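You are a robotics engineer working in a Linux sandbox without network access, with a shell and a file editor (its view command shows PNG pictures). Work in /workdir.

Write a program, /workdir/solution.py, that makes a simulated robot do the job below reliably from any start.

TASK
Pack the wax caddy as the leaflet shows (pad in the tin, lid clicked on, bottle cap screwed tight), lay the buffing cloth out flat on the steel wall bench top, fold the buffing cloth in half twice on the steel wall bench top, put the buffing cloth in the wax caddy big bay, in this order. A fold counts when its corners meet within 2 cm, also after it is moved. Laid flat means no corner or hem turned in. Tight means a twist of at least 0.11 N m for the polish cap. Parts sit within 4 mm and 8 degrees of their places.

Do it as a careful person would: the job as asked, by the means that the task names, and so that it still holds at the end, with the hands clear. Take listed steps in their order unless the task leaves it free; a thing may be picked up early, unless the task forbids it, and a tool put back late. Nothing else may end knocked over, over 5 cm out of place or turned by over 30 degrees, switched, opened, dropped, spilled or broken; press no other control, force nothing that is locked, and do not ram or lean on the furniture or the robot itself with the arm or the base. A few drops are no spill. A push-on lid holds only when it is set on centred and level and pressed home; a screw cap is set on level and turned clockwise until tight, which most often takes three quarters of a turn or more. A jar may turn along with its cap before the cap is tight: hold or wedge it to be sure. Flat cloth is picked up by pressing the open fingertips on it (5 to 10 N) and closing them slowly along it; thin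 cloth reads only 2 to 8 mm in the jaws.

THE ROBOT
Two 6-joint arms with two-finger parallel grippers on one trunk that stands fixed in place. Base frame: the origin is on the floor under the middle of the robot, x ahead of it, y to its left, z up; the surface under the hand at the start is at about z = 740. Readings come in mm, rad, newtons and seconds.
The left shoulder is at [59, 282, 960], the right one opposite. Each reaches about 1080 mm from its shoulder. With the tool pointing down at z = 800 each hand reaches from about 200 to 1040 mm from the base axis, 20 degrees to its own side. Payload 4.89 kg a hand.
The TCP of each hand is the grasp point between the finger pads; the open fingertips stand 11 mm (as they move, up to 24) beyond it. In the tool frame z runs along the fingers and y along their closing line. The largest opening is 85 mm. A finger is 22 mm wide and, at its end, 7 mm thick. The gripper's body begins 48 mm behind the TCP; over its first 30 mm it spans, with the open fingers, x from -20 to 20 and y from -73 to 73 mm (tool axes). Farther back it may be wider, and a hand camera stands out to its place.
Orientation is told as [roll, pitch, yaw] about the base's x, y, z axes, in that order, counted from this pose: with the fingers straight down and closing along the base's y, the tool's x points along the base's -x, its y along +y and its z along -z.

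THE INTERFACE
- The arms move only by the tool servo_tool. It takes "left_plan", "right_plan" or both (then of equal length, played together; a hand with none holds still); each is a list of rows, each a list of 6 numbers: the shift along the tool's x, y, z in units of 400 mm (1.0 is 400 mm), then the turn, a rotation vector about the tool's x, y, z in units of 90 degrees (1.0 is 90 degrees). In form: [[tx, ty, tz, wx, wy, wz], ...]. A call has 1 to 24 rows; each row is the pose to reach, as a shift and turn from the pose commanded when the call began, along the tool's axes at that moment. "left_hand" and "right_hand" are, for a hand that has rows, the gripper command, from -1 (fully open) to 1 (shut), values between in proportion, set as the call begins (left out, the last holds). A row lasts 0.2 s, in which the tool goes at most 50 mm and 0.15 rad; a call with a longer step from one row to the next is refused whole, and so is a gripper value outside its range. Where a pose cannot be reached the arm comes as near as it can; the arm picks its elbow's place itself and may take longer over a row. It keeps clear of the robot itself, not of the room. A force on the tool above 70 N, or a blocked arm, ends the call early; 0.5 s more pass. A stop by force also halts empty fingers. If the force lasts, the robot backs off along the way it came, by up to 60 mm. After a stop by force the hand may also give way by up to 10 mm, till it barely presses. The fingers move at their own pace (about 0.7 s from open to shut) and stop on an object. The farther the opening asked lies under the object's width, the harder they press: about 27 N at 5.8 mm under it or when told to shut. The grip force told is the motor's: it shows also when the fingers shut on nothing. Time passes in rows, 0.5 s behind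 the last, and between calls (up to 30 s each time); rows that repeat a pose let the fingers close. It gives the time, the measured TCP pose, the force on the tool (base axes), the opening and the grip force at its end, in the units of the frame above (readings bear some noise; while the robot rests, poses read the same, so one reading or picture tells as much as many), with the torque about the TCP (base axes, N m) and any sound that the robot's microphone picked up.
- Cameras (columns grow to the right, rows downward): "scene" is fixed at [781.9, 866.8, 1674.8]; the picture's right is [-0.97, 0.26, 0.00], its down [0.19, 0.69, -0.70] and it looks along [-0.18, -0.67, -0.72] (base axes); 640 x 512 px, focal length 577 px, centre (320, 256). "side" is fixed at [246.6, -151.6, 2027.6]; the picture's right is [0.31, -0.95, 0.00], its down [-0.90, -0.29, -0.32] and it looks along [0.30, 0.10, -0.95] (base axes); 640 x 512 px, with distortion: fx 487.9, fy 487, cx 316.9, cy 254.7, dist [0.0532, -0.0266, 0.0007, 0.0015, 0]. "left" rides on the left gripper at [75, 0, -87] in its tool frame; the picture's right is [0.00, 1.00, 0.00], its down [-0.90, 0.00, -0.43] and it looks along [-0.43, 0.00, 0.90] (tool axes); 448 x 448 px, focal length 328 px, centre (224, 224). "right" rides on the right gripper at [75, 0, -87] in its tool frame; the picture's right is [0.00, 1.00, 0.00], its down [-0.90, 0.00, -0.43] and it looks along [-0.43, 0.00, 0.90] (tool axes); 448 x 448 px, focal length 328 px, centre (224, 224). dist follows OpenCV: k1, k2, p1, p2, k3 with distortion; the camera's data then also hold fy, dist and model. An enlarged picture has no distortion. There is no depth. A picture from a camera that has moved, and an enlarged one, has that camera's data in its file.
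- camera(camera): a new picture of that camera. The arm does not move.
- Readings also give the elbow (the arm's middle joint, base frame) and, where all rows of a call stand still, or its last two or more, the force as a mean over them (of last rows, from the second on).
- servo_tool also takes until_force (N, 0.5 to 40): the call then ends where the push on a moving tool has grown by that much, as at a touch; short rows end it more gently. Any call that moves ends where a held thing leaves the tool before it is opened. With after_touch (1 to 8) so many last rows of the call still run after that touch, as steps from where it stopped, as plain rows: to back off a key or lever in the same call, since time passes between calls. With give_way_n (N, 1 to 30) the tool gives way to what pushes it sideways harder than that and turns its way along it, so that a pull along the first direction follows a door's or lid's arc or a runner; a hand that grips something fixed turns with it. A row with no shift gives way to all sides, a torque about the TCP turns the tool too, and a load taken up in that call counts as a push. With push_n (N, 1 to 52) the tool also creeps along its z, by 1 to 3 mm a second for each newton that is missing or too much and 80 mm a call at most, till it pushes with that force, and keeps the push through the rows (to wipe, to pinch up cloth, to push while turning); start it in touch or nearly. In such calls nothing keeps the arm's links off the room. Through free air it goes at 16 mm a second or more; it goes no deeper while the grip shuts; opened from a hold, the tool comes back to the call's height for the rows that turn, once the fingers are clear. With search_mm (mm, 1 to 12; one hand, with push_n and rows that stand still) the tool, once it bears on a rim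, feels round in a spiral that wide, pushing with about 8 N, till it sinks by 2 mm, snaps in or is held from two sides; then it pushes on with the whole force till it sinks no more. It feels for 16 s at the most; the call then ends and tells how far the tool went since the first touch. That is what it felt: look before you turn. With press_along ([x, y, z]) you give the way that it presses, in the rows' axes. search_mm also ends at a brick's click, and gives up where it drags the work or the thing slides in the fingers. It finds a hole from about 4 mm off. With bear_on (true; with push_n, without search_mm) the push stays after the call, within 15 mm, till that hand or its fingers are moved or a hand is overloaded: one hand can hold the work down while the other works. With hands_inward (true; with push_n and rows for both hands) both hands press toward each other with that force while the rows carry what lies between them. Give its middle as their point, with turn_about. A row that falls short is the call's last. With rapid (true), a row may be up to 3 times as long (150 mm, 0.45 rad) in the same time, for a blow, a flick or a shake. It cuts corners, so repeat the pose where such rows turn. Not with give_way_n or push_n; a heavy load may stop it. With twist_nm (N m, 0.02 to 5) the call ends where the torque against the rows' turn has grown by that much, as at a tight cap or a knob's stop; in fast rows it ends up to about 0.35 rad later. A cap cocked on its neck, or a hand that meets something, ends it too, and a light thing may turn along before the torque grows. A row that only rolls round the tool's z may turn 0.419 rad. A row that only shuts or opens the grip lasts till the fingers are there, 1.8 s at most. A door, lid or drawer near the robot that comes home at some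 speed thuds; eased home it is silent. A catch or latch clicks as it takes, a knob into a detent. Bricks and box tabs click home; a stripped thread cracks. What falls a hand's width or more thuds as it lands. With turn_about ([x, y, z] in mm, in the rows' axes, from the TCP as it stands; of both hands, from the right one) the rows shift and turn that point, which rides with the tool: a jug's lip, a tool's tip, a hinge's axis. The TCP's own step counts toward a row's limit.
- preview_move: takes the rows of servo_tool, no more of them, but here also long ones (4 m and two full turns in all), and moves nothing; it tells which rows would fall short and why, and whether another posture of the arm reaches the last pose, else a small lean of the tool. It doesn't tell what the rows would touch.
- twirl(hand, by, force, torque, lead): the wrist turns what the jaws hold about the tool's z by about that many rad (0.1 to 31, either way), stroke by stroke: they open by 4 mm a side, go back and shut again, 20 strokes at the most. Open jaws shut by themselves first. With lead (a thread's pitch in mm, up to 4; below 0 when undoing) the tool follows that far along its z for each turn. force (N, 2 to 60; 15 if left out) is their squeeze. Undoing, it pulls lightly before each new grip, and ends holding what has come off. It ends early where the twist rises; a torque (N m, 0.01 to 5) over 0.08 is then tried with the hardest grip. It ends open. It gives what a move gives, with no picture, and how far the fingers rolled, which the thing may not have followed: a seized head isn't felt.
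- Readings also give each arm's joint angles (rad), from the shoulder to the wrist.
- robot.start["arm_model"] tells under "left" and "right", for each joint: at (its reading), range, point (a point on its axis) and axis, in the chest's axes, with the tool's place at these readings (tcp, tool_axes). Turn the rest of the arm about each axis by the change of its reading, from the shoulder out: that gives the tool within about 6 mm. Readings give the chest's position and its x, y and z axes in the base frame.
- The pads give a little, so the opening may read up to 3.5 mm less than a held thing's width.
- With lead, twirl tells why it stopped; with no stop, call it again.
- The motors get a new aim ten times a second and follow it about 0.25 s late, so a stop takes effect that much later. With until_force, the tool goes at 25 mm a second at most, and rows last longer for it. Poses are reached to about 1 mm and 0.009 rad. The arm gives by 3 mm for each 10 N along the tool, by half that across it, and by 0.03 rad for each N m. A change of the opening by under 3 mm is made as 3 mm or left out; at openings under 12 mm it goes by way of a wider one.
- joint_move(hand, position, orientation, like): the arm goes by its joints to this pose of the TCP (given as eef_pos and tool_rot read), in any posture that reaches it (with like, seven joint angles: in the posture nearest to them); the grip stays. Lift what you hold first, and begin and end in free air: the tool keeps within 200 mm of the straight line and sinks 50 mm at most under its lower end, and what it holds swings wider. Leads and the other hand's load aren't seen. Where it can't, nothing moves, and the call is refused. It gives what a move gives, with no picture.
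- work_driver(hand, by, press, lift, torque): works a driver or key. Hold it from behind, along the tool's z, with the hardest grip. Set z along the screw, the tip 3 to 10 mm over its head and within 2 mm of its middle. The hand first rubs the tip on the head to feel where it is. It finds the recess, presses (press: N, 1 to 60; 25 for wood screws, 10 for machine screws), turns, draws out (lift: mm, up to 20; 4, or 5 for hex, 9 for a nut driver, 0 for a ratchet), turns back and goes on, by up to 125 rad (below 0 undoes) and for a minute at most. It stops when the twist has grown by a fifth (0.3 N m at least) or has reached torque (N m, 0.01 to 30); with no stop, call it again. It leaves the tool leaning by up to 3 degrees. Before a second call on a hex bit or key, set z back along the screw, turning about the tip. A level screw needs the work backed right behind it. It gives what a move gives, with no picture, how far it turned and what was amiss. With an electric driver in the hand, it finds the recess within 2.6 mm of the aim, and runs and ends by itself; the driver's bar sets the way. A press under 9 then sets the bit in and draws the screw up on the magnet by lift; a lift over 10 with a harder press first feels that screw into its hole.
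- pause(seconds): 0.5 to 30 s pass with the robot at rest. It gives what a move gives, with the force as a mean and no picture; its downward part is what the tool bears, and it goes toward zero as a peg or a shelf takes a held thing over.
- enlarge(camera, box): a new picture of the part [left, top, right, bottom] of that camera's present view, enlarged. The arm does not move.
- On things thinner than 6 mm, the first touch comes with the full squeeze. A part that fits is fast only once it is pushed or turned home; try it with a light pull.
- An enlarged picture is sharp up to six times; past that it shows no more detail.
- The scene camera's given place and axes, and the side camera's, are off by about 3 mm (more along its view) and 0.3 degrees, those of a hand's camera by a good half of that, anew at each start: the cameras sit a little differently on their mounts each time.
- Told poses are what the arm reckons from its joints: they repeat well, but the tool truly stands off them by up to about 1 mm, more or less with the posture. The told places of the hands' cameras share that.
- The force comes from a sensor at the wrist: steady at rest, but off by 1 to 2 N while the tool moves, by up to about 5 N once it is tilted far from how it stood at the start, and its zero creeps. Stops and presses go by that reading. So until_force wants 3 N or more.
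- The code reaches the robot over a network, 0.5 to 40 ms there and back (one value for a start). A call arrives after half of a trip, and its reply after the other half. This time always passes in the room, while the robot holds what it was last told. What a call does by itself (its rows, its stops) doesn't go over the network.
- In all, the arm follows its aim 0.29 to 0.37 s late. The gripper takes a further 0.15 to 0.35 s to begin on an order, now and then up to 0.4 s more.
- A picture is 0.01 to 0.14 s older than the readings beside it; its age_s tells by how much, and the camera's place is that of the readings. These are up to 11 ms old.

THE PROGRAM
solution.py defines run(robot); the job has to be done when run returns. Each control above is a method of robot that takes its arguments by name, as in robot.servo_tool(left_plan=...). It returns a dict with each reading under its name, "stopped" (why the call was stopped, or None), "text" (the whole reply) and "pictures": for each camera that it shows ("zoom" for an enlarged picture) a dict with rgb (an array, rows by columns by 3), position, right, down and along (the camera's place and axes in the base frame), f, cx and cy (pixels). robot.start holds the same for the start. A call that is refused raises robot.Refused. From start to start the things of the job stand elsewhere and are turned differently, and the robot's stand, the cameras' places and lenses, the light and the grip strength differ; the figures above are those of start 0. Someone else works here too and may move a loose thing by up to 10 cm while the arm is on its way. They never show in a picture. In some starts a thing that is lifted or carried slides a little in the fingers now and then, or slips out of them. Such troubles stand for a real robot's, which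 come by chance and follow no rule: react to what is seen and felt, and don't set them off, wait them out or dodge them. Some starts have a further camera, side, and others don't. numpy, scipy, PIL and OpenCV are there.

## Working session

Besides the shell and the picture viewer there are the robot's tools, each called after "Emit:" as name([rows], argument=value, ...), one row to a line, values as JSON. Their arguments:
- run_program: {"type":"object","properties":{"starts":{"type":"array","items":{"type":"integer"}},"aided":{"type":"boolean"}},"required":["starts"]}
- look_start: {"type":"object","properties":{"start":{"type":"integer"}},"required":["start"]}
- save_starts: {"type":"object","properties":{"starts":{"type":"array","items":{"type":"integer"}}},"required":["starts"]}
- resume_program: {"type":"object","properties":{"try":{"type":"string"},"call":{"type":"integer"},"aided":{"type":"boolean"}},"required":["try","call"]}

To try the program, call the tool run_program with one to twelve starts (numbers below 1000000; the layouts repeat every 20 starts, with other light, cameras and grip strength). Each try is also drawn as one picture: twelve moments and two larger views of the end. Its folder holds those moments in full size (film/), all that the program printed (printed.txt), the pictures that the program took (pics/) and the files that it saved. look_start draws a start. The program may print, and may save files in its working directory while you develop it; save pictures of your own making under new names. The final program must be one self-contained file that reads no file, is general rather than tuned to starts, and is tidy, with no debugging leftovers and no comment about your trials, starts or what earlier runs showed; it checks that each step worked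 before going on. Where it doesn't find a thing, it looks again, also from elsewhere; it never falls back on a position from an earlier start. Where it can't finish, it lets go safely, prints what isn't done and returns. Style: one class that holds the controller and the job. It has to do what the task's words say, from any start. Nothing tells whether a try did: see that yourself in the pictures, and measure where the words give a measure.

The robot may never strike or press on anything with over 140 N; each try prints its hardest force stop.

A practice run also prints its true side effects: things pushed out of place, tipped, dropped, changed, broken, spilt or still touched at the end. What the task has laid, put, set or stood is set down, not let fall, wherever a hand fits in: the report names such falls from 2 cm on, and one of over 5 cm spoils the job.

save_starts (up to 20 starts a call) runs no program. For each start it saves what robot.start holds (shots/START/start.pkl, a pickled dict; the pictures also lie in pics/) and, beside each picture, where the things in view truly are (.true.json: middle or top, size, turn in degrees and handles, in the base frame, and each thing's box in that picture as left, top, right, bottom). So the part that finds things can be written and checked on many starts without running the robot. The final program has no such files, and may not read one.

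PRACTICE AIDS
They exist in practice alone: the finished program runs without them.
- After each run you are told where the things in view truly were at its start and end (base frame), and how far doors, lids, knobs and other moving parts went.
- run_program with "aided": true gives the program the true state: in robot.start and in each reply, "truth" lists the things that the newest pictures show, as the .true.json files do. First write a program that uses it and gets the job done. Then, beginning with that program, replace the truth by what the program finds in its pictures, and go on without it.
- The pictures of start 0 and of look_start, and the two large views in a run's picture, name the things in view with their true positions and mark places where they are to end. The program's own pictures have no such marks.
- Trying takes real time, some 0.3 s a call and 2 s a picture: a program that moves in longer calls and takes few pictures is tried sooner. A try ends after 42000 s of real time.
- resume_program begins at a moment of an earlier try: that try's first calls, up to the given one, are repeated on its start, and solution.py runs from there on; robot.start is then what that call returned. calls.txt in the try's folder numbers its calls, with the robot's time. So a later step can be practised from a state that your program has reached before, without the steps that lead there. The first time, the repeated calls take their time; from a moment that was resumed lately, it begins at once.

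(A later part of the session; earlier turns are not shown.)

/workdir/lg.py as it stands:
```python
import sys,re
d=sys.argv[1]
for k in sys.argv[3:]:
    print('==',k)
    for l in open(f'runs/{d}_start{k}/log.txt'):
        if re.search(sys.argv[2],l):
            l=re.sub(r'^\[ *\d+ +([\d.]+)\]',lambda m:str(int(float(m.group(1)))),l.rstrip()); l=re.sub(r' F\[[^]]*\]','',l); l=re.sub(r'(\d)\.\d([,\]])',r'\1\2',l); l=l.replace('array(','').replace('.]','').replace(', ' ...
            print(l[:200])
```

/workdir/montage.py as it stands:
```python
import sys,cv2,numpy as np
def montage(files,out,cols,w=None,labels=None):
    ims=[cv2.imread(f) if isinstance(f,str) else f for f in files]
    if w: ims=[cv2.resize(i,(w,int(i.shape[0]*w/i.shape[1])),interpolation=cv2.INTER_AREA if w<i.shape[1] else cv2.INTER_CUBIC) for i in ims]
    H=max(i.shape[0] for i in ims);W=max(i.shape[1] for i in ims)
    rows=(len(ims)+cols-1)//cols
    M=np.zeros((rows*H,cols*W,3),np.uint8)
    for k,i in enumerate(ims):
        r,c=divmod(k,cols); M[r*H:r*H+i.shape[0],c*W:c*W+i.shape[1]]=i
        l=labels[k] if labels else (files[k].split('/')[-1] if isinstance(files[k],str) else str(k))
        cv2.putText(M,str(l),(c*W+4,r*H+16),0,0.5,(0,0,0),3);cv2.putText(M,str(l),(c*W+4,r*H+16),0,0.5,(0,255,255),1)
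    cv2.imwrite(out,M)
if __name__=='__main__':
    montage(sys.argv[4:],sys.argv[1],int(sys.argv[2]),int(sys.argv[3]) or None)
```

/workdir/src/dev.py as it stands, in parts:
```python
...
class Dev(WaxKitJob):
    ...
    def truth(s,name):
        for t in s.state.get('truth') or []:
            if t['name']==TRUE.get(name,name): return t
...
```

Emit:
run_program(starts=[20,22,25,27,29,31,32,33,34,35,38,39], aided=true)

```text
start 20: the program ran to its end; ended at 321 s after 205 calls; force stops 0; side effects: none; picture: runs/018_start20/film.png
truly, at the start (base frame, mm): paste wax tin middle [597.0, 390.0, 759.0], turned 129.0 degrees; polish bottle middle [530.0, 265.0, 784.0], turned 117.0 degrees; detail brush middle [672.0, 163.0, 778.0], turned -102.0 degrees; applicator pad middle [622.0, -25.0, 748.0], turned 128.0 degrees; wax tin lid middle [555.0, 167.0, 752.0], turned 110.0 degrees; polish cap middle [729.0, 4.0, 748.0], turned -41.0 degrees; buffing cloth middle [817.0, 313.0, 755.0], its own corners [[843.0, 354.0, 741.0], [905.0, 299.0, 758.0], [734.0, 218.0, 742.0], [780.0, 389.0, 741.0]], 30% lying open; steel wall bench top top [680.0, -45.0, 740.0], turned -90.0 degrees; wax caddy big bay top [691.0, -380.0, 744.0], turned -90.0 degrees; wax caddy middle [730.0, -380.0, 755.0], turned -90.0 degrees; leaflet middle [936.0, -19.0, 873.0], turned -93.0 degrees
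truly, at the end (base frame, mm): paste wax tin middle [842.0, -314.0, 763.0], turned -95.0 degrees; polish bottle middle [841.0, -390.0, 788.0], turned -160.0 degrees; detail brush middle [842.0, -458.0, 782.0], turned 79.0 degrees; applicator pad middle [843.0, -314.0, 786.0], turned -96.0 degrees; wax tin lid middle [842.0, -314.0, 786.0], turned -175.0 degrees; polish cap middle [841.0, -390.0, 831.0], turned -59.0 degrees; buffing cloth middle [817.0, 313.0, 755.0], its own corners [[843.0, 354.0, 741.0], [905.0, 299.0, 758.0], [734.0, 218.0, 742.0], [780.0, 389.0, 741.0]], 30% lying open; steel wall bench top top [680.0, -45.0, 740.0], turned -90.0 degrees; wax caddy big bay top [692.0, -381.0, 744.0], turned -90.0 degrees

start 22: the program ran to its end; ended at 337 s after 220 calls; force stops 0; side effects: none; picture: runs/018_start22/film.png
truly, at the start (base frame, mm): paste wax tin middle [665.0, 128.0, 759.0], turned -11.0 degrees; polish bottle middle [497.0, 400.0, 784.0], turned 56.0 degrees; detail brush middle [474.0, 272.0, 778.0], turned 120.0 degrees; applicator pad middle [567.0, -28.0, 748.0], turned 129.0 degrees; wax tin lid middle [533.0, 161.0, 752.0], turned -38.0 degrees; polish cap middle [607.0, 279.0, 748.0], turned -63.0 degrees; buffing cloth middle [801.0, 382.0, 755.0], its own corners [[849.0, 439.0, 741.0], [905.0, 378.0, 760.0], [717.0, 321.0, 742.0], [752.0, 449.0, 741.0]], 30% lying open; steel wall bench top top [680.0, 5.0, 740.0], turned -90.0 degrees; wax caddy big bay top [691.0, -330.0, 744.0], turned -90.0 degrees; wax caddy middle [730.0, -330.0, 755.0], turned -90.0 degrees
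truly, at the end (base frame, mm): paste wax tin middle [841.0, -264.0, 763.0], turned 124.0 degrees; polish bottle middle [842.0, -339.0, 788.0], turned 158.0 degrees; detail brush middle [842.0, -407.0, 782.0], turned -60.0 degrees; applicator pad middle [840.0, -265.0, 786.0], turned -95.0 degrees; wax tin lid middle [841.0, -264.0, 786.0], turned 99.0 degrees; polish cap middle [842.0, -339.0, 831.0], turned -61.0 degrees; buffing cloth middle [801.0, 382.0, 755.0], its own corners [[849.0, 439.0, 741.0], [905.0, 378.0, 760.0], [717.0, 321.0, 742.0], [752.0, 449.0, 741.0]], 30% lying open; steel wall bench top top [680.0, 5.0, 740.0], turned -90.0 degrees; wax caddy big bay top [692.0, -330.0, 744.0], turned -90.0 degrees

start 25: the program ran to its end; ended at 523 s after 297 calls; force stops 0; side effects: none; picture: runs/018_start25/film.png
truly, at the start (base frame, mm): paste wax tin middle [663.0, 386.0, 759.0], turned -168.0 degrees; polish bottle middle [537.0, 373.0, 784.0], turned -19.0 degrees; detail brush middle [593.0, 313.0, 778.0], turned -116.0 degrees; applicator pad middle [796.0, -22.0, 748.0], turned -65.0 degrees; wax tin lid middle [595.0, 28.0, 752.0], turned -163.0 degrees; polish cap middle [459.0, 127.0, 748.0], turned 60.0 degrees; buffing cloth middle [824.0, 311.0, 757.0], its own corners [[868.0, 378.0, 741.0], [912.0, 295.0, 753.0], [723.0, 238.0, 742.0], [807.0, 396.0, 741.0]], 31% lying open; steel wall bench top top [680.0, -45.0, 740.0], turned -90.0 degrees; wax caddy big bay top [691.0, -380.0, 744.0], turned -90.0 degrees; wax caddy middle [730.0, -380.0, 755.0], turned -90.0 degrees
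truly, at the end (base frame, mm): paste wax tin middle [846.0, -320.0, 763.0], turned -32.0 degrees; polish bottle middle [845.0, -396.0, 788.0], turned 55.0 degrees; detail brush middle [465.0, 127.0, 778.0], turned -123.0 degrees; applicator pad middle [847.0, -322.0, 786.0], turned 71.0 degrees; wax tin lid middle [846.0, -320.0, 786.0], turned -34.0 degrees; polish cap middle [845.0, -396.0, 831.0], turned 35.0 degrees; buffing cloth middle [824.0, 311.0, 757.0], its own corners [[868.0, 378.0, 741.0], [912.0, 295.0, 753.0], [723.0, 238.0, 742.0], [807.0, 396.0, 741.0]], 31% lying open; steel wall bench top top [680.0, -45.0, 740.0], turned -90.0 degrees; wax caddy big bay top [694.0, -384.0, 744.0], turned -91.0 degrees

start 27: the program ran to its end; ended at 369 s after 216 calls; force stops 0; side effects: none; picture: runs/018_start27/film.png
truly, at the start (base frame, mm): paste wax tin middle [640.0, -124.0, 759.0], turned -176.0 degrees; polish bottle middle [434.0, 161.0, 784.0], turned 38.0 degrees; detail brush middle [603.0, 236.0, 778.0], turned -127.0 degrees; applicator pad middle [781.0, 42.0, 748.0], turned -166.0 degrees; wax tin lid middle [576.0, 116.0, 752.0], turned 156.0 degrees; polish cap middle [687.0, 273.0, 748.0], turned 59.0 degrees; buffing cloth middle [803.0, 330.0, 756.0], its own corners [[896.0, 383.0, 741.0], [886.0, 275.0, 755.0], [696.0, 309.0, 742.0], [802.0, 412.0, 741.0]], 31% lying open; steel wall bench top top [730.0, -95.0, 740.0], turned -90.0 degrees; wax caddy big bay top [741.0, -430.0, 744.0], turned -90.0 degrees; wax caddy middle [780.0, -430.0, 755.0], turned -90.0 degrees
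truly, at the end (base frame, mm): paste wax tin middle [895.0, -366.0, 763.0], turned -36.0 degrees; polish bottle middle [891.0, -442.0, 788.0], turned 156.0 degrees; detail brush middle [891.0, -510.0, 782.0], turned 54.0 degrees; applicator pad middle [895.0, -366.0, 786.0], turned -31.0 degrees; wax tin lid middle [895.0, -366.0, 786.0], turned -100.0 degrees; polish cap middle [891.0, -442.0, 831.0], turned 96.0 degrees; buffing cloth middle [864.0, -408.0, 796.0], its own corners [[729.0, -402.0, 745.0], [812.0, -380.0, 745.0], [889.0, -435.0, 860.0], [840.0, -412.0, 794.0]], 17% lying open; steel wall bench top top [730.0, -95.0, 740.0], turned -90.0 degrees; wax caddy big bay top [743.0, -431.0, 744.0], turned -91.0 degrees

start 29: the program ran to its end; ended at 312 s after 193 calls; force stops 0; side effects: none; picture: runs/018_start29/film.png
truly, at the start (base frame, mm): paste wax tin middle [349.0, 9.0, 759.0], turned -133.0 degrees; polish bottle middle [599.0, 415.0, 784.0], turned -73.0 degrees; detail brush middle [533.0, 104.0, 778.0], turned 96.0 degrees; applicator pad middle [615.0, 2.0, 748.0], turned 41.0 degrees; wax tin lid middle [465.0, -93.0, 752.0], turned 160.0 degrees; polish cap middle [410.0, 306.0, 748.0], turned 168.0 degrees; buffing cloth middle [750.0, 256.0, 756.0], its own corners [[792.0, 294.0, 741.0], [835.0, 230.0, 764.0], [659.0, 217.0, 742.0], [714.0, 344.0, 741.0]], 30% lying open; steel wall bench top top [630.0, -95.0, 740.0], turned -90.0 degrees; wax caddy big bay top [641.0, -430.0, 744.0], turned -90.0 degrees; wax caddy middle [680.0, -430.0, 755.0], turned -90.0 degrees; leaflet middle [883.0, -51.0, 873.0], turned -100.0 degrees
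truly, at the end (base frame, mm): paste wax tin middle [794.0, -366.0, 763.0], turned 2.0 degrees; polish bottle middle [794.0, -443.0, 788.0], turned 0.0 degrees; detail brush middle [792.0, -509.0, 782.0], turned -82.0 degrees; applicator pad middle [794.0, -367.0, 786.0], turned 176.0 degrees; wax tin lid middle [794.0, -366.0, 786.0], turned -65.0 degrees; polish cap middle [794.0, -443.0, 831.0], turned 141.0 degrees; buffing cloth middle [750.0, 256.0, 756.0], its own corners [[792.0, 294.0, 741.0], [835.0, 230.0, 764.0], [659.0, 217.0, 742.0], [714.0, 344.0, 741.0]], 30% lying open; steel wall bench top top [630.0, -95.0, 740.0], turned -90.0 degrees; wax caddy big bay top [644.0, -430.0, 744.0], turned -91.0 degrees; wing nut middle [560.0, 720.0, 750.0], turned -90.0 degrees; wax caddy middle [683.0, -431.0, 755.0], turned -91.0 degrees

start 31: the program ran to its end; ended at 330 s after 197 calls; force stops 1, the hardest at 70 N; side effects: none; picture: runs/018_start31/film.png
truly, at the start (base frame, mm): paste wax tin middle [334.0, -31.0, 759.0], turned 72.0 degrees; polish bottle middle [607.0, 299.0, 784.0], turned 144.0 degrees; detail brush middle [581.0, 75.0, 778.0], turned -4.0 degrees; applicator pad middle [545.0, 183.0, 748.0], turned -79.0 degrees; wax tin lid middle [553.0, -80.0, 752.0], turned -115.0 degrees; polish cap middle [669.0, -173.0, 748.0], turned 77.0 degrees; buffing cloth middle [779.0, 193.0, 754.0], its own corners [[812.0, 232.0, 741.0], [882.0, 193.0, 748.0], [680.0, 126.0, 741.0], [755.0, 280.0, 741.0]], 30% lying open; steel wall bench top top [630.0, -145.0, 740.0], turned -90.0 degrees; wax caddy big bay top [641.0, -480.0, 744.0], turned -90.0 degrees; wax caddy middle [680.0, -480.0, 755.0], turned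 -90.0 degrees; leaflet middle [897.0, -100.0, 873.0], turned -98.0 degrees
truly, at the end (base frame, mm): paste wax tin middle [794.0, -415.0, 763.0], turned -148.0 degrees; polish bottle middle [794.0, -490.0, 788.0], turned 19.0 degrees; detail brush middle [793.0, -557.0, 782.0], turned 176.0 degrees; applicator pad middle [794.0, -416.0, 786.0], turned 57.0 degrees; wax tin lid middle [794.0, -415.0, 786.0], turned 14.0 degrees; polish cap middle [794.0, -490.0, 831.0], turned 75.0 degrees; buffing cloth middle [779.0, 193.0, 754.0], its own corners [[812.0, 232.0, 741.0], [882.0, 193.0, 748.0], [680.0, 126.0, 741.0], [755.0, 280.0, 741.0]], 30% lying open; steel wall bench top top [630.0, -145.0, 740.0], turned -90.0 degrees; wax caddy big bay top [644.0, -479.0, 744.0], turned -91.0 degrees; wax caddy middle [683.0, -480.0, 755.0], turned -91.0 degrees

start 32: the program ran to its end; ended at 301 s after 179 calls; force stops 0; side effects: none; picture: runs/018_start32/film.png
truly, at the start (base frame, mm): paste wax tin middle [504.0, 243.0, 759.0], turned -33.0 degrees; polish bottle middle [634.0, 72.0, 784.0], turned -168.0 degrees; detail brush middle [578.0, 231.0, 778.0], turned 54.0 degrees; applicator pad middle [687.0, -42.0, 748.0], turned 147.0 degrees; wax tin lid middle [533.0, -160.0, 752.0], turned 23.0 degrees; polish cap middle [523.0, 24.0, 748.0], turned -83.0 degrees; buffing cloth middle [779.0, 271.0, 755.0], its own corners [[820.0, 312.0, 741.0], [888.0, 264.0, 761.0], [696.0, 204.0, 742.0], [711.0, 327.0, 741.0]], 30% lying open; steel wall bench top top [680.0, -95.0, 740.0], turned -90.0 degrees; wax caddy big bay top [691.0, -430.0, 744.0], turned -90.0 degrees; wax caddy middle [730.0, -430.0, 755.0], turned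 -90.0 degrees; leaflet middle [909.0, -89.0, 873.0], turned -89.0 degrees
truly, at the end (base frame, mm): paste wax tin middle [846.0, -364.0, 763.0], turned 57.0 degrees; polish bottle middle [844.0, -440.0, 788.0], turned -96.0 degrees; detail brush middle [842.0, -507.0, 782.0], turned -126.0 degrees; applicator pad middle [845.0, -364.0, 786.0], turned -56.0 degrees; wax tin lid middle [846.0, -364.0, 786.0], turned 158.0 degrees; polish cap middle [844.0, -440.0, 831.0], turned -110.0 degrees; buffing cloth middle [779.0, 271.0, 755.0], its own corners [[820.0, 312.0, 741.0], [888.0, 264.0, 761.0], [696.0, 204.0, 742.0], [711.0, 327.0, 741.0]], 30% lying open; steel wall bench top top [680.0, -95.0, 740.0], turned -90.0 degrees; wax caddy big bay top [694.0, -429.0, 744.0], turned -91.0 degrees; wing nut middle [610.0, 720.0, 750.0], turned -90.0 degrees

start 33: the program ran to its end; ended at 330 s after 199 calls; force stops 0; side effects: none; picture: runs/018_start33/film.png
truly, at the start (base frame, mm): paste wax tin middle [456.0, -11.0, 759.0], turned -91.0 degrees; polish bottle middle [615.0, 4.0, 784.0], turned -109.0 degrees; detail brush middle [616.0, 484.0, 778.0], turned 80.0 degrees; applicator pad middle [602.0, 265.0, 748.0], turned -20.0 degrees; wax tin lid middle [512.0, 79.0, 752.0], turned 156.0 degrees; polish cap middle [733.0, 83.0, 748.0], turned 71.0 degrees; buffing cloth middle [810.0, 313.0, 755.0], its own corners [[852.0, 398.0, 741.0], [908.0, 325.0, 759.0], [739.0, 238.0, 741.0], [780.0, 383.0, 742.0]], 30% lying open; steel wall bench top top [680.0, -45.0, 740.0], turned -90.0 degrees; wax caddy big bay top [691.0, -380.0, 744.0], turned -90.0 degrees; wax caddy middle [730.0, -380.0, 755.0], turned -90.0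 degrees; leaflet middle [934.0, -34.0, 873.0], turned -92.0 degrees
truly, at the end (base frame, mm): paste wax tin middle [842.0, -315.0, 763.0], turned 45.0 degrees; polish bottle middle [840.0, -394.0, 788.0], turned 18.0 degrees; detail brush middle [842.0, -459.0, 782.0], turned -100.0 degrees; applicator pad middle [842.0, -315.0, 786.0], turned 116.0 degrees; wax tin lid middle [842.0, -315.0, 786.0], turned -68.0 degrees; polish cap middle [840.0, -394.0, 831.0], turned 98.0 degrees; buffing cloth middle [810.0, 313.0, 755.0], its own corners [[852.0, 398.0, 741.0], [908.0, 325.0, 759.0], [739.0, 238.0, 741.0], [780.0, 383.0, 742.0]], 30% lying open; steel wall bench top top [680.0, -45.0, 740.0], turned -90.0 degrees; wax caddy big bay top [692.0, -383.0, 744.0], turned -90.0 degrees

start 34: the program ran to its end; ended at 183 s after 106 calls; force stops 1, the hardest at 70 N; side effects: none; picture: runs/018_start34/film.png
truly, at the start (base frame, mm): paste wax tin middle [572.0, 426.0, 759.0], turned -66.0 degrees; polish bottle middle [370.0, 212.0, 784.0], turned 7.0 degrees; detail brush middle [482.0, 69.0, 778.0], turned 33.0 degrees; applicator pad middle [529.0, 209.0, 748.0], turned -164.0 degrees; wax tin lid middle [528.0, -43.0, 752.0], turned 34.0 degrees; polish cap middle [417.0, 120.0, 748.0], turned -172.0 degrees; buffing cloth middle [697.0, 314.0, 754.0], its own corners [[730.0, 356.0, 741.0], [790.0, 302.0, 760.0], [607.0, 227.0, 741.0], [675.0, 401.0, 741.0]], 32% lying open; steel wall bench top top [580.0, -45.0, 740.0], turned -90.0 degrees; wax caddy big bay top [591.0, -380.0, 744.0], turned -90.0 degrees; leaflet middle [782.0, -27.0, 873.0], turned -90.0 degrees; wax caddy middle [630.0, -380.0, 755.0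], turned -90.0 degrees
truly, at the end (base frame, mm): paste wax tin middle [351.0, 2.0, 759.0], turned -79.0 degrees; polish bottle middle [370.0, 212.0, 784.0], turned 7.0 degrees; detail brush middle [482.0, 69.0, 778.0], turned 33.0 degrees; applicator pad middle [529.0, 209.0, 748.0], turned -164.0 degrees; wax tin lid middle [528.0, -43.0, 752.0], turned 34.0 degrees; polish cap middle [417.0, 120.0, 748.0], turned -172.0 degrees; buffing cloth middle [697.0, 314.0, 754.0], its own corners [[730.0, 356.0, 741.0], [790.0, 302.0, 760.0], [607.0, 227.0, 741.0], [675.0, 401.0, 741.0]], 32% lying open; steel wall bench top top [580.0, -45.0, 740.0], turned -90.0 degrees; wax caddy big bay top [593.0, -379.0, 744.0], turned -92.0 degrees; wing nut middle [510.0, 770.0, 750.0], turned -90.0 degrees; wax caddy middle [632.0, -381.0, 755.0], turned -92.0 degrees; tall head nut middle [510.0, 830.0, 754.0], turned -90.0 degrees; air cleaner lid middle [590.0, 800.0, 746.0], turned -90.0 degrees

start 35: the program ran to its end; ended at 269 s after 177 calls; force stops 0; side effects: none; picture: runs/018_start35/film.png
truly, at the start (base frame, mm): paste wax tin middle [357.0, 237.0, 759.0], turned 71.0 degrees; polish bottle middle [529.0, -103.0, 784.0], turned 155.0 degrees; detail brush middle [600.0, 249.0, 778.0], turned -139.0 degrees; applicator pad middle [598.0, -201.0, 748.0], turned -73.0 degrees; wax tin lid middle [634.0, 73.0, 752.0], turned -75.0 degrees; polish cap middle [471.0, 186.0, 748.0], turned 110.0 degrees; buffing cloth middle [832.0, 261.0, 754.0], its own corners [[864.0, 307.0, 741.0], [932.0, 271.0, 755.0], [759.0, 172.0, 742.0], [762.0, 339.0, 741.0]], 34% lying open; steel wall bench top top [680.0, -95.0, 740.0], turned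 -90.0 degrees; wax caddy big bay top [691.0, -430.0, 744.0], turned -90.0 degrees; wax caddy middle [730.0, -430.0, 755.0], turned -90.0 degrees
truly, at the end (base frame, mm): paste wax tin middle [840.0, -364.0, 763.0], turned -153.0 degrees; polish bottle middle [842.0, -440.0, 788.0], turned -131.0 degrees; detail brush middle [839.0, -505.0, 782.0], turned 40.0 degrees; applicator pad middle [839.0, -363.0, 786.0], turned 63.0 degrees; wax tin lid middle [840.0, -364.0, 786.0], turned 61.0 degrees; polish cap middle [842.0, -440.0, 831.0], turned 84.0 degrees; buffing cloth middle [832.0, 261.0, 754.0], its own corners [[864.0, 307.0, 741.0], [932.0, 271.0, 755.0], [759.0, 172.0, 742.0], [762.0, 339.0, 741.0]], 34% lying open; steel wall bench top top [680.0, -95.0, 740.0], turned -90.0 degrees; wax caddy big bay top [691.0, -431.0, 744.0], turned -90.0 degrees

start 38: the program ran to its end; ended at 276 s after 178 calls; force stops 0; side effects: none; picture: runs/018_start38/film.png
truly, at the start (base frame, mm): paste wax tin middle [320.0, 237.0, 759.0], turned 85.0 degrees; polish bottle middle [487.0, 449.0, 784.0], turned -90.0 degrees; detail brush middle [359.0, 311.0, 778.0], turned 103.0 degrees; applicator pad middle [695.0, 40.0, 748.0], turned -94.0 degrees; wax tin lid middle [352.0, -2.0, 752.0], turned -88.0 degrees; polish cap middle [461.0, -25.0, 748.0], turned 28.0 degrees; buffing cloth middle [647.0, 357.0, 755.0], its own corners [[679.0, 415.0, 741.0], [747.0, 368.0, 759.0], [571.0, 273.0, 741.0], [628.0, 433.0, 748.0]], 31% lying open; steel wall bench top top [580.0, 5.0, 740.0], turned -90.0 degrees; wax caddy big bay top [591.0, -330.0, 744.0], turned -90.0 degrees; leaflet middle [860.0, 94.0, 873.0], turned -86.0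 degrees; wax caddy middle [630.0, -330.0, 755.0], turned -90.0 degrees
truly, at the end (base frame, mm): paste wax tin middle [742.0, -265.0, 763.0], turned -141.0 degrees; polish bottle middle [741.0, -343.0, 788.0], turned -13.0 degrees; detail brush middle [741.0, -410.0, 782.0], turned -78.0 degrees; applicator pad middle [742.0, -265.0, 786.0], turned -12.0 degrees; wax tin lid middle [742.0, -265.0, 786.0], turned 51.0 degrees; polish cap middle [741.0, -343.0, 831.0], turned -4.0 degrees; buffing cloth middle [647.0, 357.0, 755.0], its own corners [[679.0, 415.0, 741.0], [747.0, 368.0, 759.0], [571.0, 273.0, 741.0], [628.0, 433.0, 748.0]], 31% lying open; steel wall bench top top [580.0, 5.0, 740.0], turned -90.0 degrees; wax caddy big bay top [592.0, -333.0, 744.0], turned -90.0 degrees; wax caddy middle [631.0, -333.0, 755.0], turned -90.0 degrees; wing nut middle [510.0, 820.0, 750.0], turned -90.0 degrees

start 39: the program ran to its end; ended at 306 s after 180 calls; force stops 0; side effects: none; picture: runs/018_start39/film.png
truly, at the start (base frame, mm): paste wax tin middle [517.0, 154.0, 759.0], turned 170.0 degrees; polish bottle middle [335.0, 163.0, 784.0], turned 176.0 degrees; detail brush middle [423.0, 234.0, 778.0], turned 117.0 degrees; applicator pad middle [672.0, 44.0, 748.0], turned -36.0 degrees; wax tin lid middle [581.0, -56.0, 752.0], turned 124.0 degrees; polish cap middle [535.0, 450.0, 748.0], turned -15.0 degrees; buffing cloth middle [708.0, 355.0, 755.0], its own corners [[755.0, 401.0, 741.0], [800.0, 330.0, 763.0], [601.0, 277.0, 741.0], [707.0, 441.0, 741.0]], 31% lying open; steel wall bench top top [580.0, -45.0, 740.0], turned -90.0 degrees; wax caddy big bay top [591.0, -380.0, 744.0], turned -90.0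 degrees; wax caddy middle [630.0, -380.0, 755.0], turned -90.0 degrees; leaflet middle [838.0, 11.0, 873.0], turned -95.0 degrees
truly, at the end (base frame, mm): paste wax tin middle [742.0, -317.0, 763.0], turned -55.0 degrees; polish bottle middle [742.0, -392.0, 788.0], turned -113.0 degrees; detail brush middle [741.0, -459.0, 782.0], turned -63.0 degrees; applicator pad middle [742.0, -318.0, 786.0], turned 39.0 degrees; wax tin lid middle [742.0, -317.0, 786.0], turned -100.0 degrees; polish cap middle [742.0, -392.0, 831.0], turned -44.0 degrees; buffing cloth middle [708.0, 355.0, 755.0], its own corners [[755.0, 401.0, 741.0], [800.0, 330.0, 763.0], [601.0, 277.0, 741.0], [707.0, 441.0, 741.0]], 31% lying open; steel wall bench top top [580.0, -45.0, 740.0], turned -90.0 degrees; wax caddy big bay top [592.0, -382.0, 744.0], turned -90.0 degrees; wing nut middle [510.0, 770.0, 750.0], turned -90.0 degrees; wax caddy middle [631.0, -382.0, 755.0], turned -90.0 degrees; tall head nut middle [510.0, 830.0, 754.0], turned -90.0 degrees; air cleaner lid middle [590.0, 800.0, 746.0], turned -90.0 degrees
```

```bash
cd /workdir
cp exp.py exps/pack_aided.py; python3 lg.py 018 'look again|UNFIN|False|searched|^.{14}\{|None' 20 22 25 27 29 31 32 33 34 35 38 39 | cut -c1-170; echo; grep -h "in hand" runs/018*/log.txt | awk '{print $(NF-1)}' | sort -n | uniq -c | tr '\n' ';'; echo; grep -h lowered runs/018*/log.txt | sed 's/.*lowered//; s/|.*F/ F/; s/stopped.*/S/' | sort | awk '{a[$1]=a[$1]" "$3} END{for(k in a) print k,a[k]}'; python3 lg.py 018 '.' 34 | tail -22 | cut -c1-150
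```

```text
== 20
62 searched gap -0.5t: 62.7
== 22
== 25
45 look again tin | r [451,-0,800] o44.4 g0.0 stopped in row 3 (right hand): the held thing left the tool; the comma
350 searched gap 4.4t: 350.9
404 searched gap 4.4t: 404.4
457 searched gap 3.1t: 457.8
510 searched gap 12.2t: 510.6
520 UNFINISHED the brush would not go into its place
== 27
21 look again tin | r [640,-123,808] o72.4 g0.0
45 searched gap -0.1t: 45.9
236 searched gap -1.1t: 236.0
359 searched gap -1.1t: 359.1
== 29
43 searched gap 0.4t: 43.2
302 searched gap -0.2t: 302.2
== 31
44 searched gap 0.1t: 44.9
178 searched gap 4.6t: 178.1
182 in hand bottle False [ 37.6 -72. ] -91.6 0
185 look again bottle | r [445,-40,941] o53.6 g0.0
== 32
291 searched gap -0.2t: 291.6
== 33
45 searched gap -0.3t: 45.6
230 searched gap -1.6t: 230.2
== 34
47 in hand tin False [-96.3 102] -111.9 0
47 look again tin | r [417,-81,892] o0.0 g0.1
88 searched gap 9.4t: 88.0
135 searched gap 4.3t: 135.8
172 searched gap 8.9t: 172.7
181 UNFINISHED the tin would not go into its place
== 35
== 38
45 searched gap -0.7t: 45.9
== 39
47 searched gap -0.7t: 47.2
211 searched gap -2.1t: 211.5
297 searched gap -0.3t: 297.3

      1 -111.9;      1 -91.6;      1 -10.2;      1 -9.8;      1 -4.8;      1 -4.5;      1 -4.4;      3 -4.2;      2 -4.1;      1 -3.5;      1 -3.0;      1 -2.1;      2 -1.6;      1 -1.3;      2 -1.2;      3 -1.1;      2 -1.0;      3 -0.9;      3 -0.8;      7 -0.7;      6 -0.6;      2 -0.5;      9 -0.4;      6 -0.3;      7 -0.2;      3 -0.1;      2 -0.0;      5 0.0;      5 0.1;      6 0.2;      6 0.3;      5 0.4;      2 0.5;      1 0.6;      1 0.8;      1 0.9;      1 1.0;      1 1.3;
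tin  -0.2 -0.3 0.1 1.2 14.4 15.0 15.0 15.1 15.1 15.3 15.4 5.1 7.3 9.6
cap  -0.1 -0.3 -0.4 -0.5 -0.9 -1.0 0.2 2.9 3.9 4.1 5.0
pad  -0.1 -0.1 -0.9 0.1 0.3 0.6 0.7 0.8 0.8 1.1 1.2
lid  -0.1 -0.1 -0.1 -0.5 -2.7 0.0 0.0 0.1 0.2 0.3 0.5
brush  -0.1 -0.2 -0.2 -0.4 -0.5 0.4 13.3 14.0 14.2 14.4 15.7 18.5 3.1 4.6
bottle  -0.0 -0.0 -0.2 0.1 0.2 0.3 0.4 0.4 0.4 0.7 0.7 4.7
142 set down tin | r [350,-1,785] o54.9 g43.3 stopped in row 6 (right hand): the force on the tool changed by as muc
147 centre tin [350,-1,759] 0 [740,778]
152 gripped tin | r [350,-0,781] o54.9 g43.5
153 lifted tin [0.  0] -0.5 1
158 carried tin | r [743,-387,870] o54.9 g43.4
158 in hand tin True [-0.2  0] -0.7 0
166 lowered tin gap 7.3 | r [742,-317,792] o54.9 g42.6 stopped in row 12 (right hand): the force on the tool changed by as mu
172 searched gap 8.9t: 172.7
left_eef_pos: [401,539,1039]
left_tool_rot: [-0.003,0.002,0.002]
left_contact_force: [0,-0,0]
left_mean force: [0.19,-0.27,0.02]
left_wrist_torque: [0.06,0,-0.02]
left_opening: 66.0
left_grip_force: 0.2
left_joint angles: [-0.717,-0.354,0,2.122,1.766,1.569,-0 | r [744,-319,793] o52.7 g36.6 stopped in row 2 (right hand): the force on the tool passed it
172 lifted tin [0.1 0] -8.9 1
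177 carried tin | r [350,1,794] o53.3 g36.8
177 in hand tin True [0.3 0. ] -9.8 2
178 set down tin | r [351,0,790] o53.3 g36.4 stopped in row 4 (right hand): the force on the tool changed by as muc
181 UNFINISHED the tin would not go into its place
183 end
```

```bash
cd /workdir && show(){ grep -v '^[a-z]' runs/018_start$1/log.txt | sed -E 's/^\[ *[0-9]+ +([0-9.]+)\]/\1/; s/stopped in row/S/; s/\(right hand\): //; s/the force on the tool changed by as mu.*/touch/' | awk -v a=$2 -v b=$3 '$1>=a && $1<=b' | cut -c1-170; }; echo == 34; show 34 25 95; echo == 31; show 31 160 200; echo == 25; show 25 38 48;  show 25 335 410; grep -h -A0 'searched' runs/018_start34/log.txt | head -1; grep -n "search" runs/018_start34/calls.txt | head -3 | cut -c1-400
```

```text
== 34
25.4 lifted tin [-0.3 -0.2] -1.0 0
29.8 carried tin | l [365.8, -0.0, 797.6] F[0.0, -0.3, -1.0] o55.2 g43.7  
29.8 in hand tin True [-0.8  0. ] -0.7 0
32.1 set down tin | l [366.2, -0.4, 781.6] F[0.2, -0.3, 1.0] o55.2 g43.6 S 7 (left hand): touch
38.8 centre tin [366.0, -1.0, 759.0] 0 [740.0, 778.0]
44.5 gripped tin | r [366.5, -0.4, 780.4] F[0.7, 1.1, -0.4] o56.1 g43.1  
45.8 lifted tin [-0.4 -0.4] 0.3 0
47.7 carried tin | r [417.3, -81.7, 892.8] F[0.2, 0.9, -0.9] o0.0 g0.1 S 6 the held thing left the tool; the comma ['heard: thud']
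47.7 in hand tin False [-96.3 102.7] -111.9 0
47.7 look again tin | r [417.3, -81.7, 892.8] F[0.2, 0.9, -0.9] o0.0 g0.1  
49.6 {'name': 'paste wax tin', 'centre': [321.0, 21.0, 759.0], 'size': [56.0, 56.0, 38.0], 'yaw': -123.0, 'tilt': 0, 'foot_top_z': [740.0, 778.0]}
51.5 centre tin [321.0, 21.0, 759.0] 0 [740.0, 778.0]
57.2 gripped tin | r [321.3, 21.1, 781.2] F[0.2, 0.6, 0.5] o54.9 g43.3  
58.3 lifted tin [-0.3  0. ] -0.5 0
63.0 carried tin | r [741.2, -389.5, 873.3] F[0.1, 0.8, -1.2] o54.9 g44.0  
63.0 in hand tin True [-0.2  0.5] -4.4 0
70.8 lowered tin gap 9.6 | r [740.6, -314.9, 794.5] F[1.1, 1.5, 0.3] o53.3 g43.7 S 11 touch
88.0 searched gap 9.4t: 88.0
88.0 lifted tin [0.3 0. ] -9.4 1
92.8 carried tin | r [348.2, -1.6, 797.1] F[0.7, 0.8, -1.0] o53.3 g43.2  
92.8 in hand tin True [-0.2  0.6] -10.2 2
94.3 set down tin | r [349.6, -1.0, 790.6] F[0.5, 1.4, 0.5] o51.1 g44.1 S 5 touch
== 31
160.8 lowered bottle gap 4.7 | r [791.5, -491.0, 811.5] F[-0.6, -0.3, 1.5] o36.1 g28.8 S 12 touch
178.1 searched gap 4.6t: 178.1
178.1 lifted bottle [0.4 0.4] -4.6 0
182.7 carried bottle | r [436.4, 30.0, 894.4] F[0.0, 0.1, 1.3] o5.7 g2.2 S 20 the held thing left the tool; the comm ['heard: thud']
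182.7 in hand bottle False [ 37.6 -72. ] -91.6 0
185.1 centre bottle [474.0, -42.0, 784.0] 0 [740.0, 829.0]
185.1 look again bottle | r [445.7, -40.2, 941.6] F[-0.5, 1.0, 0.4] o53.6 g0.0  
187.0 {'name': 'polish bottle', 'centre': [474.0, -42.0, 784.0], 'size': [38.0, 38.0, 89.0], 'yaw': -78.0, 'tilt': 0, 'foot_top_z': [740.0, 829.0]}
188.9 centre bottle [474.0, -42.0, 784.0] 0 [740.0, 829.0]
196.2 gripped bottle | r [474.2, -42.1, 802.6] F[0.1, -0.4, 1.4] o36.1 g29.1  
197.5 lifted bottle [0.5 0.2] 0.2 0
== 25
38.8 centre tin [451.0, 0.0, 759.0] 0 [740.0, 778.0]
44.3 gripped tin | r [451.4, -0.1, 780.1] F[0.8, 0.6, 0.4] o55.2 g30.6  
45.7 look again tin | r [451.4, -0.3, 800.8] F[-0.4, 1.1, -0.7] o44.4 g0.0 S 3 the held thing left the tool; the comma 
47.7 {'name': 'paste wax tin', 'centre': [460.0, -3.0, 759.0], 'size': [56.0, 56.0, 38.0], 'yaw': -162.0, 'tilt': 0, 'foot_top_z': [740.0, 778.0]}
350.9 searched gap 4.4t: 350.9
350.9 lifted brush [-0.1  1.3] -4.4 0
356.4 carried brush | r [479.4, 142.2, 806.9] F[0.0, 0.4, 0.1] o26.4 g31.5  
356.4 in hand brush True [-0.4  0.8] -4.1 0
358.3 set down brush | r [471.2, 138.7, 800.0] F[-0.3, 0.1, 0.3] o26.4 g30.9 S 7 touch
364.4 centre brush [471.0, 140.0, 778.0] 0 [740.0, 816.0]
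371.1 gripped brush | r [471.2, 140.6, 796.7] F[0.3, 0.6, 0.5] o26.4 g30.7  
372.1 lifted brush [ 0.  -1.3] -0.9 0
377.6 carried brush | r [842.1, -531.1, 873.0] F[0.5, 0.1, -0.7] o26.4 g30.8  
377.6 in hand brush True [-0.1 -0.9] -4.2 0
386.4 lowered brush gap 18.5 | r [844.2, -457.3, 818.3] F[-0.2, 0.9, 0.9] o26.4 g31.2 S 7 touch
404.4 searched gap 4.4t: 404.4
404.4 lifted brush [0.1 1.5] -4.4 0
409.8 carried brush | r [456.6, 129.9, 809.0] F[0.6, 0.5, 0.0] o26.4 g30.5  
409.8 in hand brush True [0.4 1.1] -4.2 0
[ 309  88.0] searched gap 9.4t: 88.0
```

```bash
cd /workdir && show(){ grep -v '^[a-z]' runs/018_start$1/log.txt | sed -E 's/^\[ *[0-9]+ +([0-9.]+)\]/\1/; s/stopped in row/S/; s/\(right hand\): //; s/the force on the tool changed by as mu.*/touch/' | awk -v a=$2 -v b=$3 '$1>=a && $1<=b' | cut -c1-170; }; for k in 20 22 25 27 29 31 32 33 35 38 39; do echo -n "$k: "; grep screwed runs/018_start$k/log.txt | sed -E 's/.*, (-?[0-9.]+)\] \|.*/\1/' | tr '\n' ' '; grep -E 'tight|click' runs/018_start$k/log.txt | sed 's/.*\]//' | tr '\n' ' '; echo; done; grep -h "pressed lid" runs/018*/log.txt | cut -c25-120; show 20 215 262; grep -h gripped runs/018*/log.txt | awk '{for(i=1;i<=NF;i++) if($i=="gripped") n=$(i+1); for(i=1;i<=NF;i++) if($i ~ /^o[0-9]/) a[n]=a[n]" "substr($i,2)} END{for(k in a) print k,a[k]}'
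```

```text
20: 0.02 0.02 0.04 0.04 0.04 0.04 0.03 0.03 0.04 0.04 0.0 0.09 0.24 0.25 0.34  click True  tight True 
22: 0.04 0.03 0.04 0.05 0.04 0.04 0.03 0.04 0.03 0.03 0.04 0.08 0.24 0.28 0.34  click True  tight True 
25: 0.02 0.01 0.01 0.0 0.03 0.02 0.02 0.03 0.04 0.02 0.04 0.06 0.31 0.21 0.24  click True  tight True 
27: 0.04 0.01 0.02 0.03 0.03 0.02 0.05 0.04 0.05 0.06 0.05 0.05 0.12 0.13 0.19 0.21  click True  tight True 
29: 0.01 0.02 0.03 0.02 0.03 0.02 0.03 0.02 0.02 0.03 0.04 0.06 0.22 0.27 0.33  click True  tight True 
31: 0.01 0.01 0.01 0.02 0.03 0.04 0.03 0.02 0.01 0.01 0.02 0.08 0.3 -0.01 0.35 0.37  click True  tight True 
32: 0.02 0.02 0.03 0.0 0.02 0.02 0.03 0.03 0.01 0.01 0.0 0.1 0.3 0.3 0.31  click True  tight True 
33: 0.06 0.05 0.05 0.05 0.06 0.05 0.05 0.04 0.05 0.04 0.04 0.19 0.27  click True  tight True 
35: 0.04 0.02 0.04 0.03 0.04 0.05 0.03 0.04 0.01 0.04 0.04 0.06 0.19 0.28 0.28  click True  tight True 
38: 0.04 0.02 0.04 0.01 0.03 0.04 0.02 0.04 0.04 0.03 0.03 0.05 0.21 0.24 0.23  click True  tight True 
39: 0.02 0.03 0.05 0.06 0.06 0.06 0.06 0.05 0.06 0.05 0.05 0.16 0.29 0.3 0.29  click True  tight True 
 | r [842.1, -314.3, 821.9] F[-5.6, -0.5, 30.5] o0.0 g31.5  ['heard: snap']
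 | r [841.3, -263.6, 822.2] F[-7.2, -1.1, 29.9] o0.0 g33.7  ['heard: snap']
 | r [842.0, -313.7, 821.7] F[-6.3, 0.3, 27.1] o0.0 g21.3  ['heard: snap']
 | r [892.4, -363.4, 822.3] F[-8.1, 0.5, 29.7] o0.0 g24.2  ['heard: snap']
 | r [791.7, -364.1, 822.2] F[-7.1, 0.4, 30.3] o0.0 g18.1  ['heard: snap']
 | r [791.0, -413.8, 821.6] F[-7.1, 2.1, 29.9] o0.0 g20.0  ['heard: snap']
 | r [841.6, -363.9, 821.9] F[-7.2, 0.3, 30.3] o0.0 g29.2  ['heard: snap']
 | r [840.3, -314.1, 822.2] F[-6.4, 1.6, 27.9] o0.0 g33.5  ['heard: snap']
 | r [840.6, -363.7, 822.4] F[-7.6, -0.2, 29.9] o0.0 g24.3  ['heard: snap']
 | r [741.5, -264.8, 821.7] F[-8.0, -1.6, 29.6] o0.0 g14.2  ['heard: snap']
 | r [741.6, -314.4, 821.9] F[-7.1, 0.5, 29.4] o0.0 g11.6  ['heard: snap']
219.1 screwed -2.20[-0.05, -0.03, 0.02] | r [841.3, -391.5, 852.4] F[0.2, -0.2, 5.3] o24.8 g42.4  
231.9 screwed 2.09[0.08, 0.24, 0.04] | r [841.9, -391.9, 864.9] F[-5.3, 1.4, 47.6] o0.0 g31.8  
233.4 screwed 1.61[0.19, 0.12, 0.04] | r [841.8, -391.5, 864.8] F[-3.3, 0.4, 46.3] o0.0 g32.1  
234.9 screwed 1.13[0.05, 0.07, 0.04] | r [841.9, -391.2, 864.5] F[-2.6, 0.7, 48.5] o0.0 g32.0  
236.3 screwed 0.65[-0.03, -0.06, 0.04] | r [841.6, -390.9, 864.0] F[-1.1, 0.1, 46.2] o0.0 g31.8  
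237.8 screwed 0.17[0.02, -0.11, 0.03] | r [842.0, -391.0, 863.8] F[-0.2, -0.2, 46.3] o0.0 g32.0  
239.3 screwed -0.31[-0.08, -0.1, 0.03] | r [842.7, -391.2, 863.7] F[-0.7, 0.4, 47.8] o0.0 g31.5  
241.0 screwed -0.79[-0.18, -0.16, 0.04] | r [842.5, -391.7, 863.5] F[0.7, 1.0, 48.2] o0.0 g32.2  
242.5 screwed -1.27[-0.19, -0.21, 0.04] | r [842.5, -391.7, 863.3] F[0.4, 0.1, 47.5] o0.0 g32.1  
244.2 screwed -1.75[-0.12, -0.15, 0.0] | r [842.6, -391.9, 862.9] F[0.1, -0.6, 48.5] o0.0 g32.2  
245.7 screwed -2.23[-0.13, -0.03, 0.09] | r [842.7, -391.9, 862.7] F[-0.7, -1.7, 47.8] o0.0 g32.2  
247.1 screwed -2.70[-0.04, -0.06, 0.24] | r [842.7, -392.3, 862.6] F[-0.9, -0.1, 48.5] o0.0 g32.2  
258.7 screwed 2.10[0.1, 0.34, 0.25] | r [841.0, -391.9, 862.4] F[-9.2, 0.5, 47.9] o0.0 g31.8  
260.2 screwed 1.62[0.15, 0.24, 0.34] | r [839.7, -391.2, 862.8] F[-8.5, 2.1, 48.1] o0.0 g31.9  
261.5 tight True
cap  24.8 24.8 24.8 24.8 24.5 24.8 24.4 24.4 24.3 24.8 24.9 24.9 24.8 24.7 24.8 24.4
tin  56.0 55.6 56.0 54.8 56.0 55.2 55.6 55.3 56.0 55.5 55.2 56.1 55.2 56.1 54.9 54.9 54.9 56.1 55.7 54.8
pad  43.8 43.6 43.6 44.0 44.0 43.5 44.0 43.3 44.0 44.1 44.1 43.5 43.9 43.6
lid  57.0 57.2 57.2 56.8 57.6 57.8 57.5 57.6 57.1 57.6 56.4
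brush  26.9 26.2 26.8 26.8 26.8 26.4 26.4 26.4 26.4 26.9 26.9 26.8 27.0 26.7 26.7 26.7 26.4 26.9 26.9 26.4 26.7
bottle  36.4 36.4 36.4 36.0 36.8 36.8 36.4 36.9 36.9 36.5 36.1 36.1 35.6 36.3 36.7 36.7 36.7 37.0
```

```bash
cd /workdir
ls runs/018_start27 | grep png | tr '\n' ' ' | cut -c1-900; python3 montage.py m1.png 4 448 runs/018_start27/p00[1-8]*.png runs/018_start34/p00[1-8]*.png
```

```text
film.png p001_survey_.png p002_survey_.png p003_survey_.png p004_survey_.png p005_survey_.png p006_survey_.png p007_survey_.png p008_survey_.png p009_centre_smallwell.png p010_centre_smallwell.png p011_centre_tin.png p012_between_fingers_tin.png p013_look_again_tin.png p014_centre_tin.png p015_between_fingers_tin.png p016_carry_tin.png p017_carry_tin.png p018_centre_bigwell.png p019_check_tin.png p020_centre_pad.png p021_between_fingers_pad.png p022_carry_pad.png p023_carry_pad.png p024_centre_pad.png p025_between_fingers_pad.png p026_carry_pad.png p027_carry_pad.png p028_centre_tin.png p029_check_pad.png p030_centre_lid.png p031_between_fingers_lid.png p032_carry_lid.png p033_carry_lid.png p034_centre_tin.png p035_check_lid.png p036_check_lid.png p037_centre_bottle.png p038_between_fingers_bottle.png p039_carry_bottle.png p040_carry_bottle.png p041_centre_middlewell.png p042_check_bottl
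```

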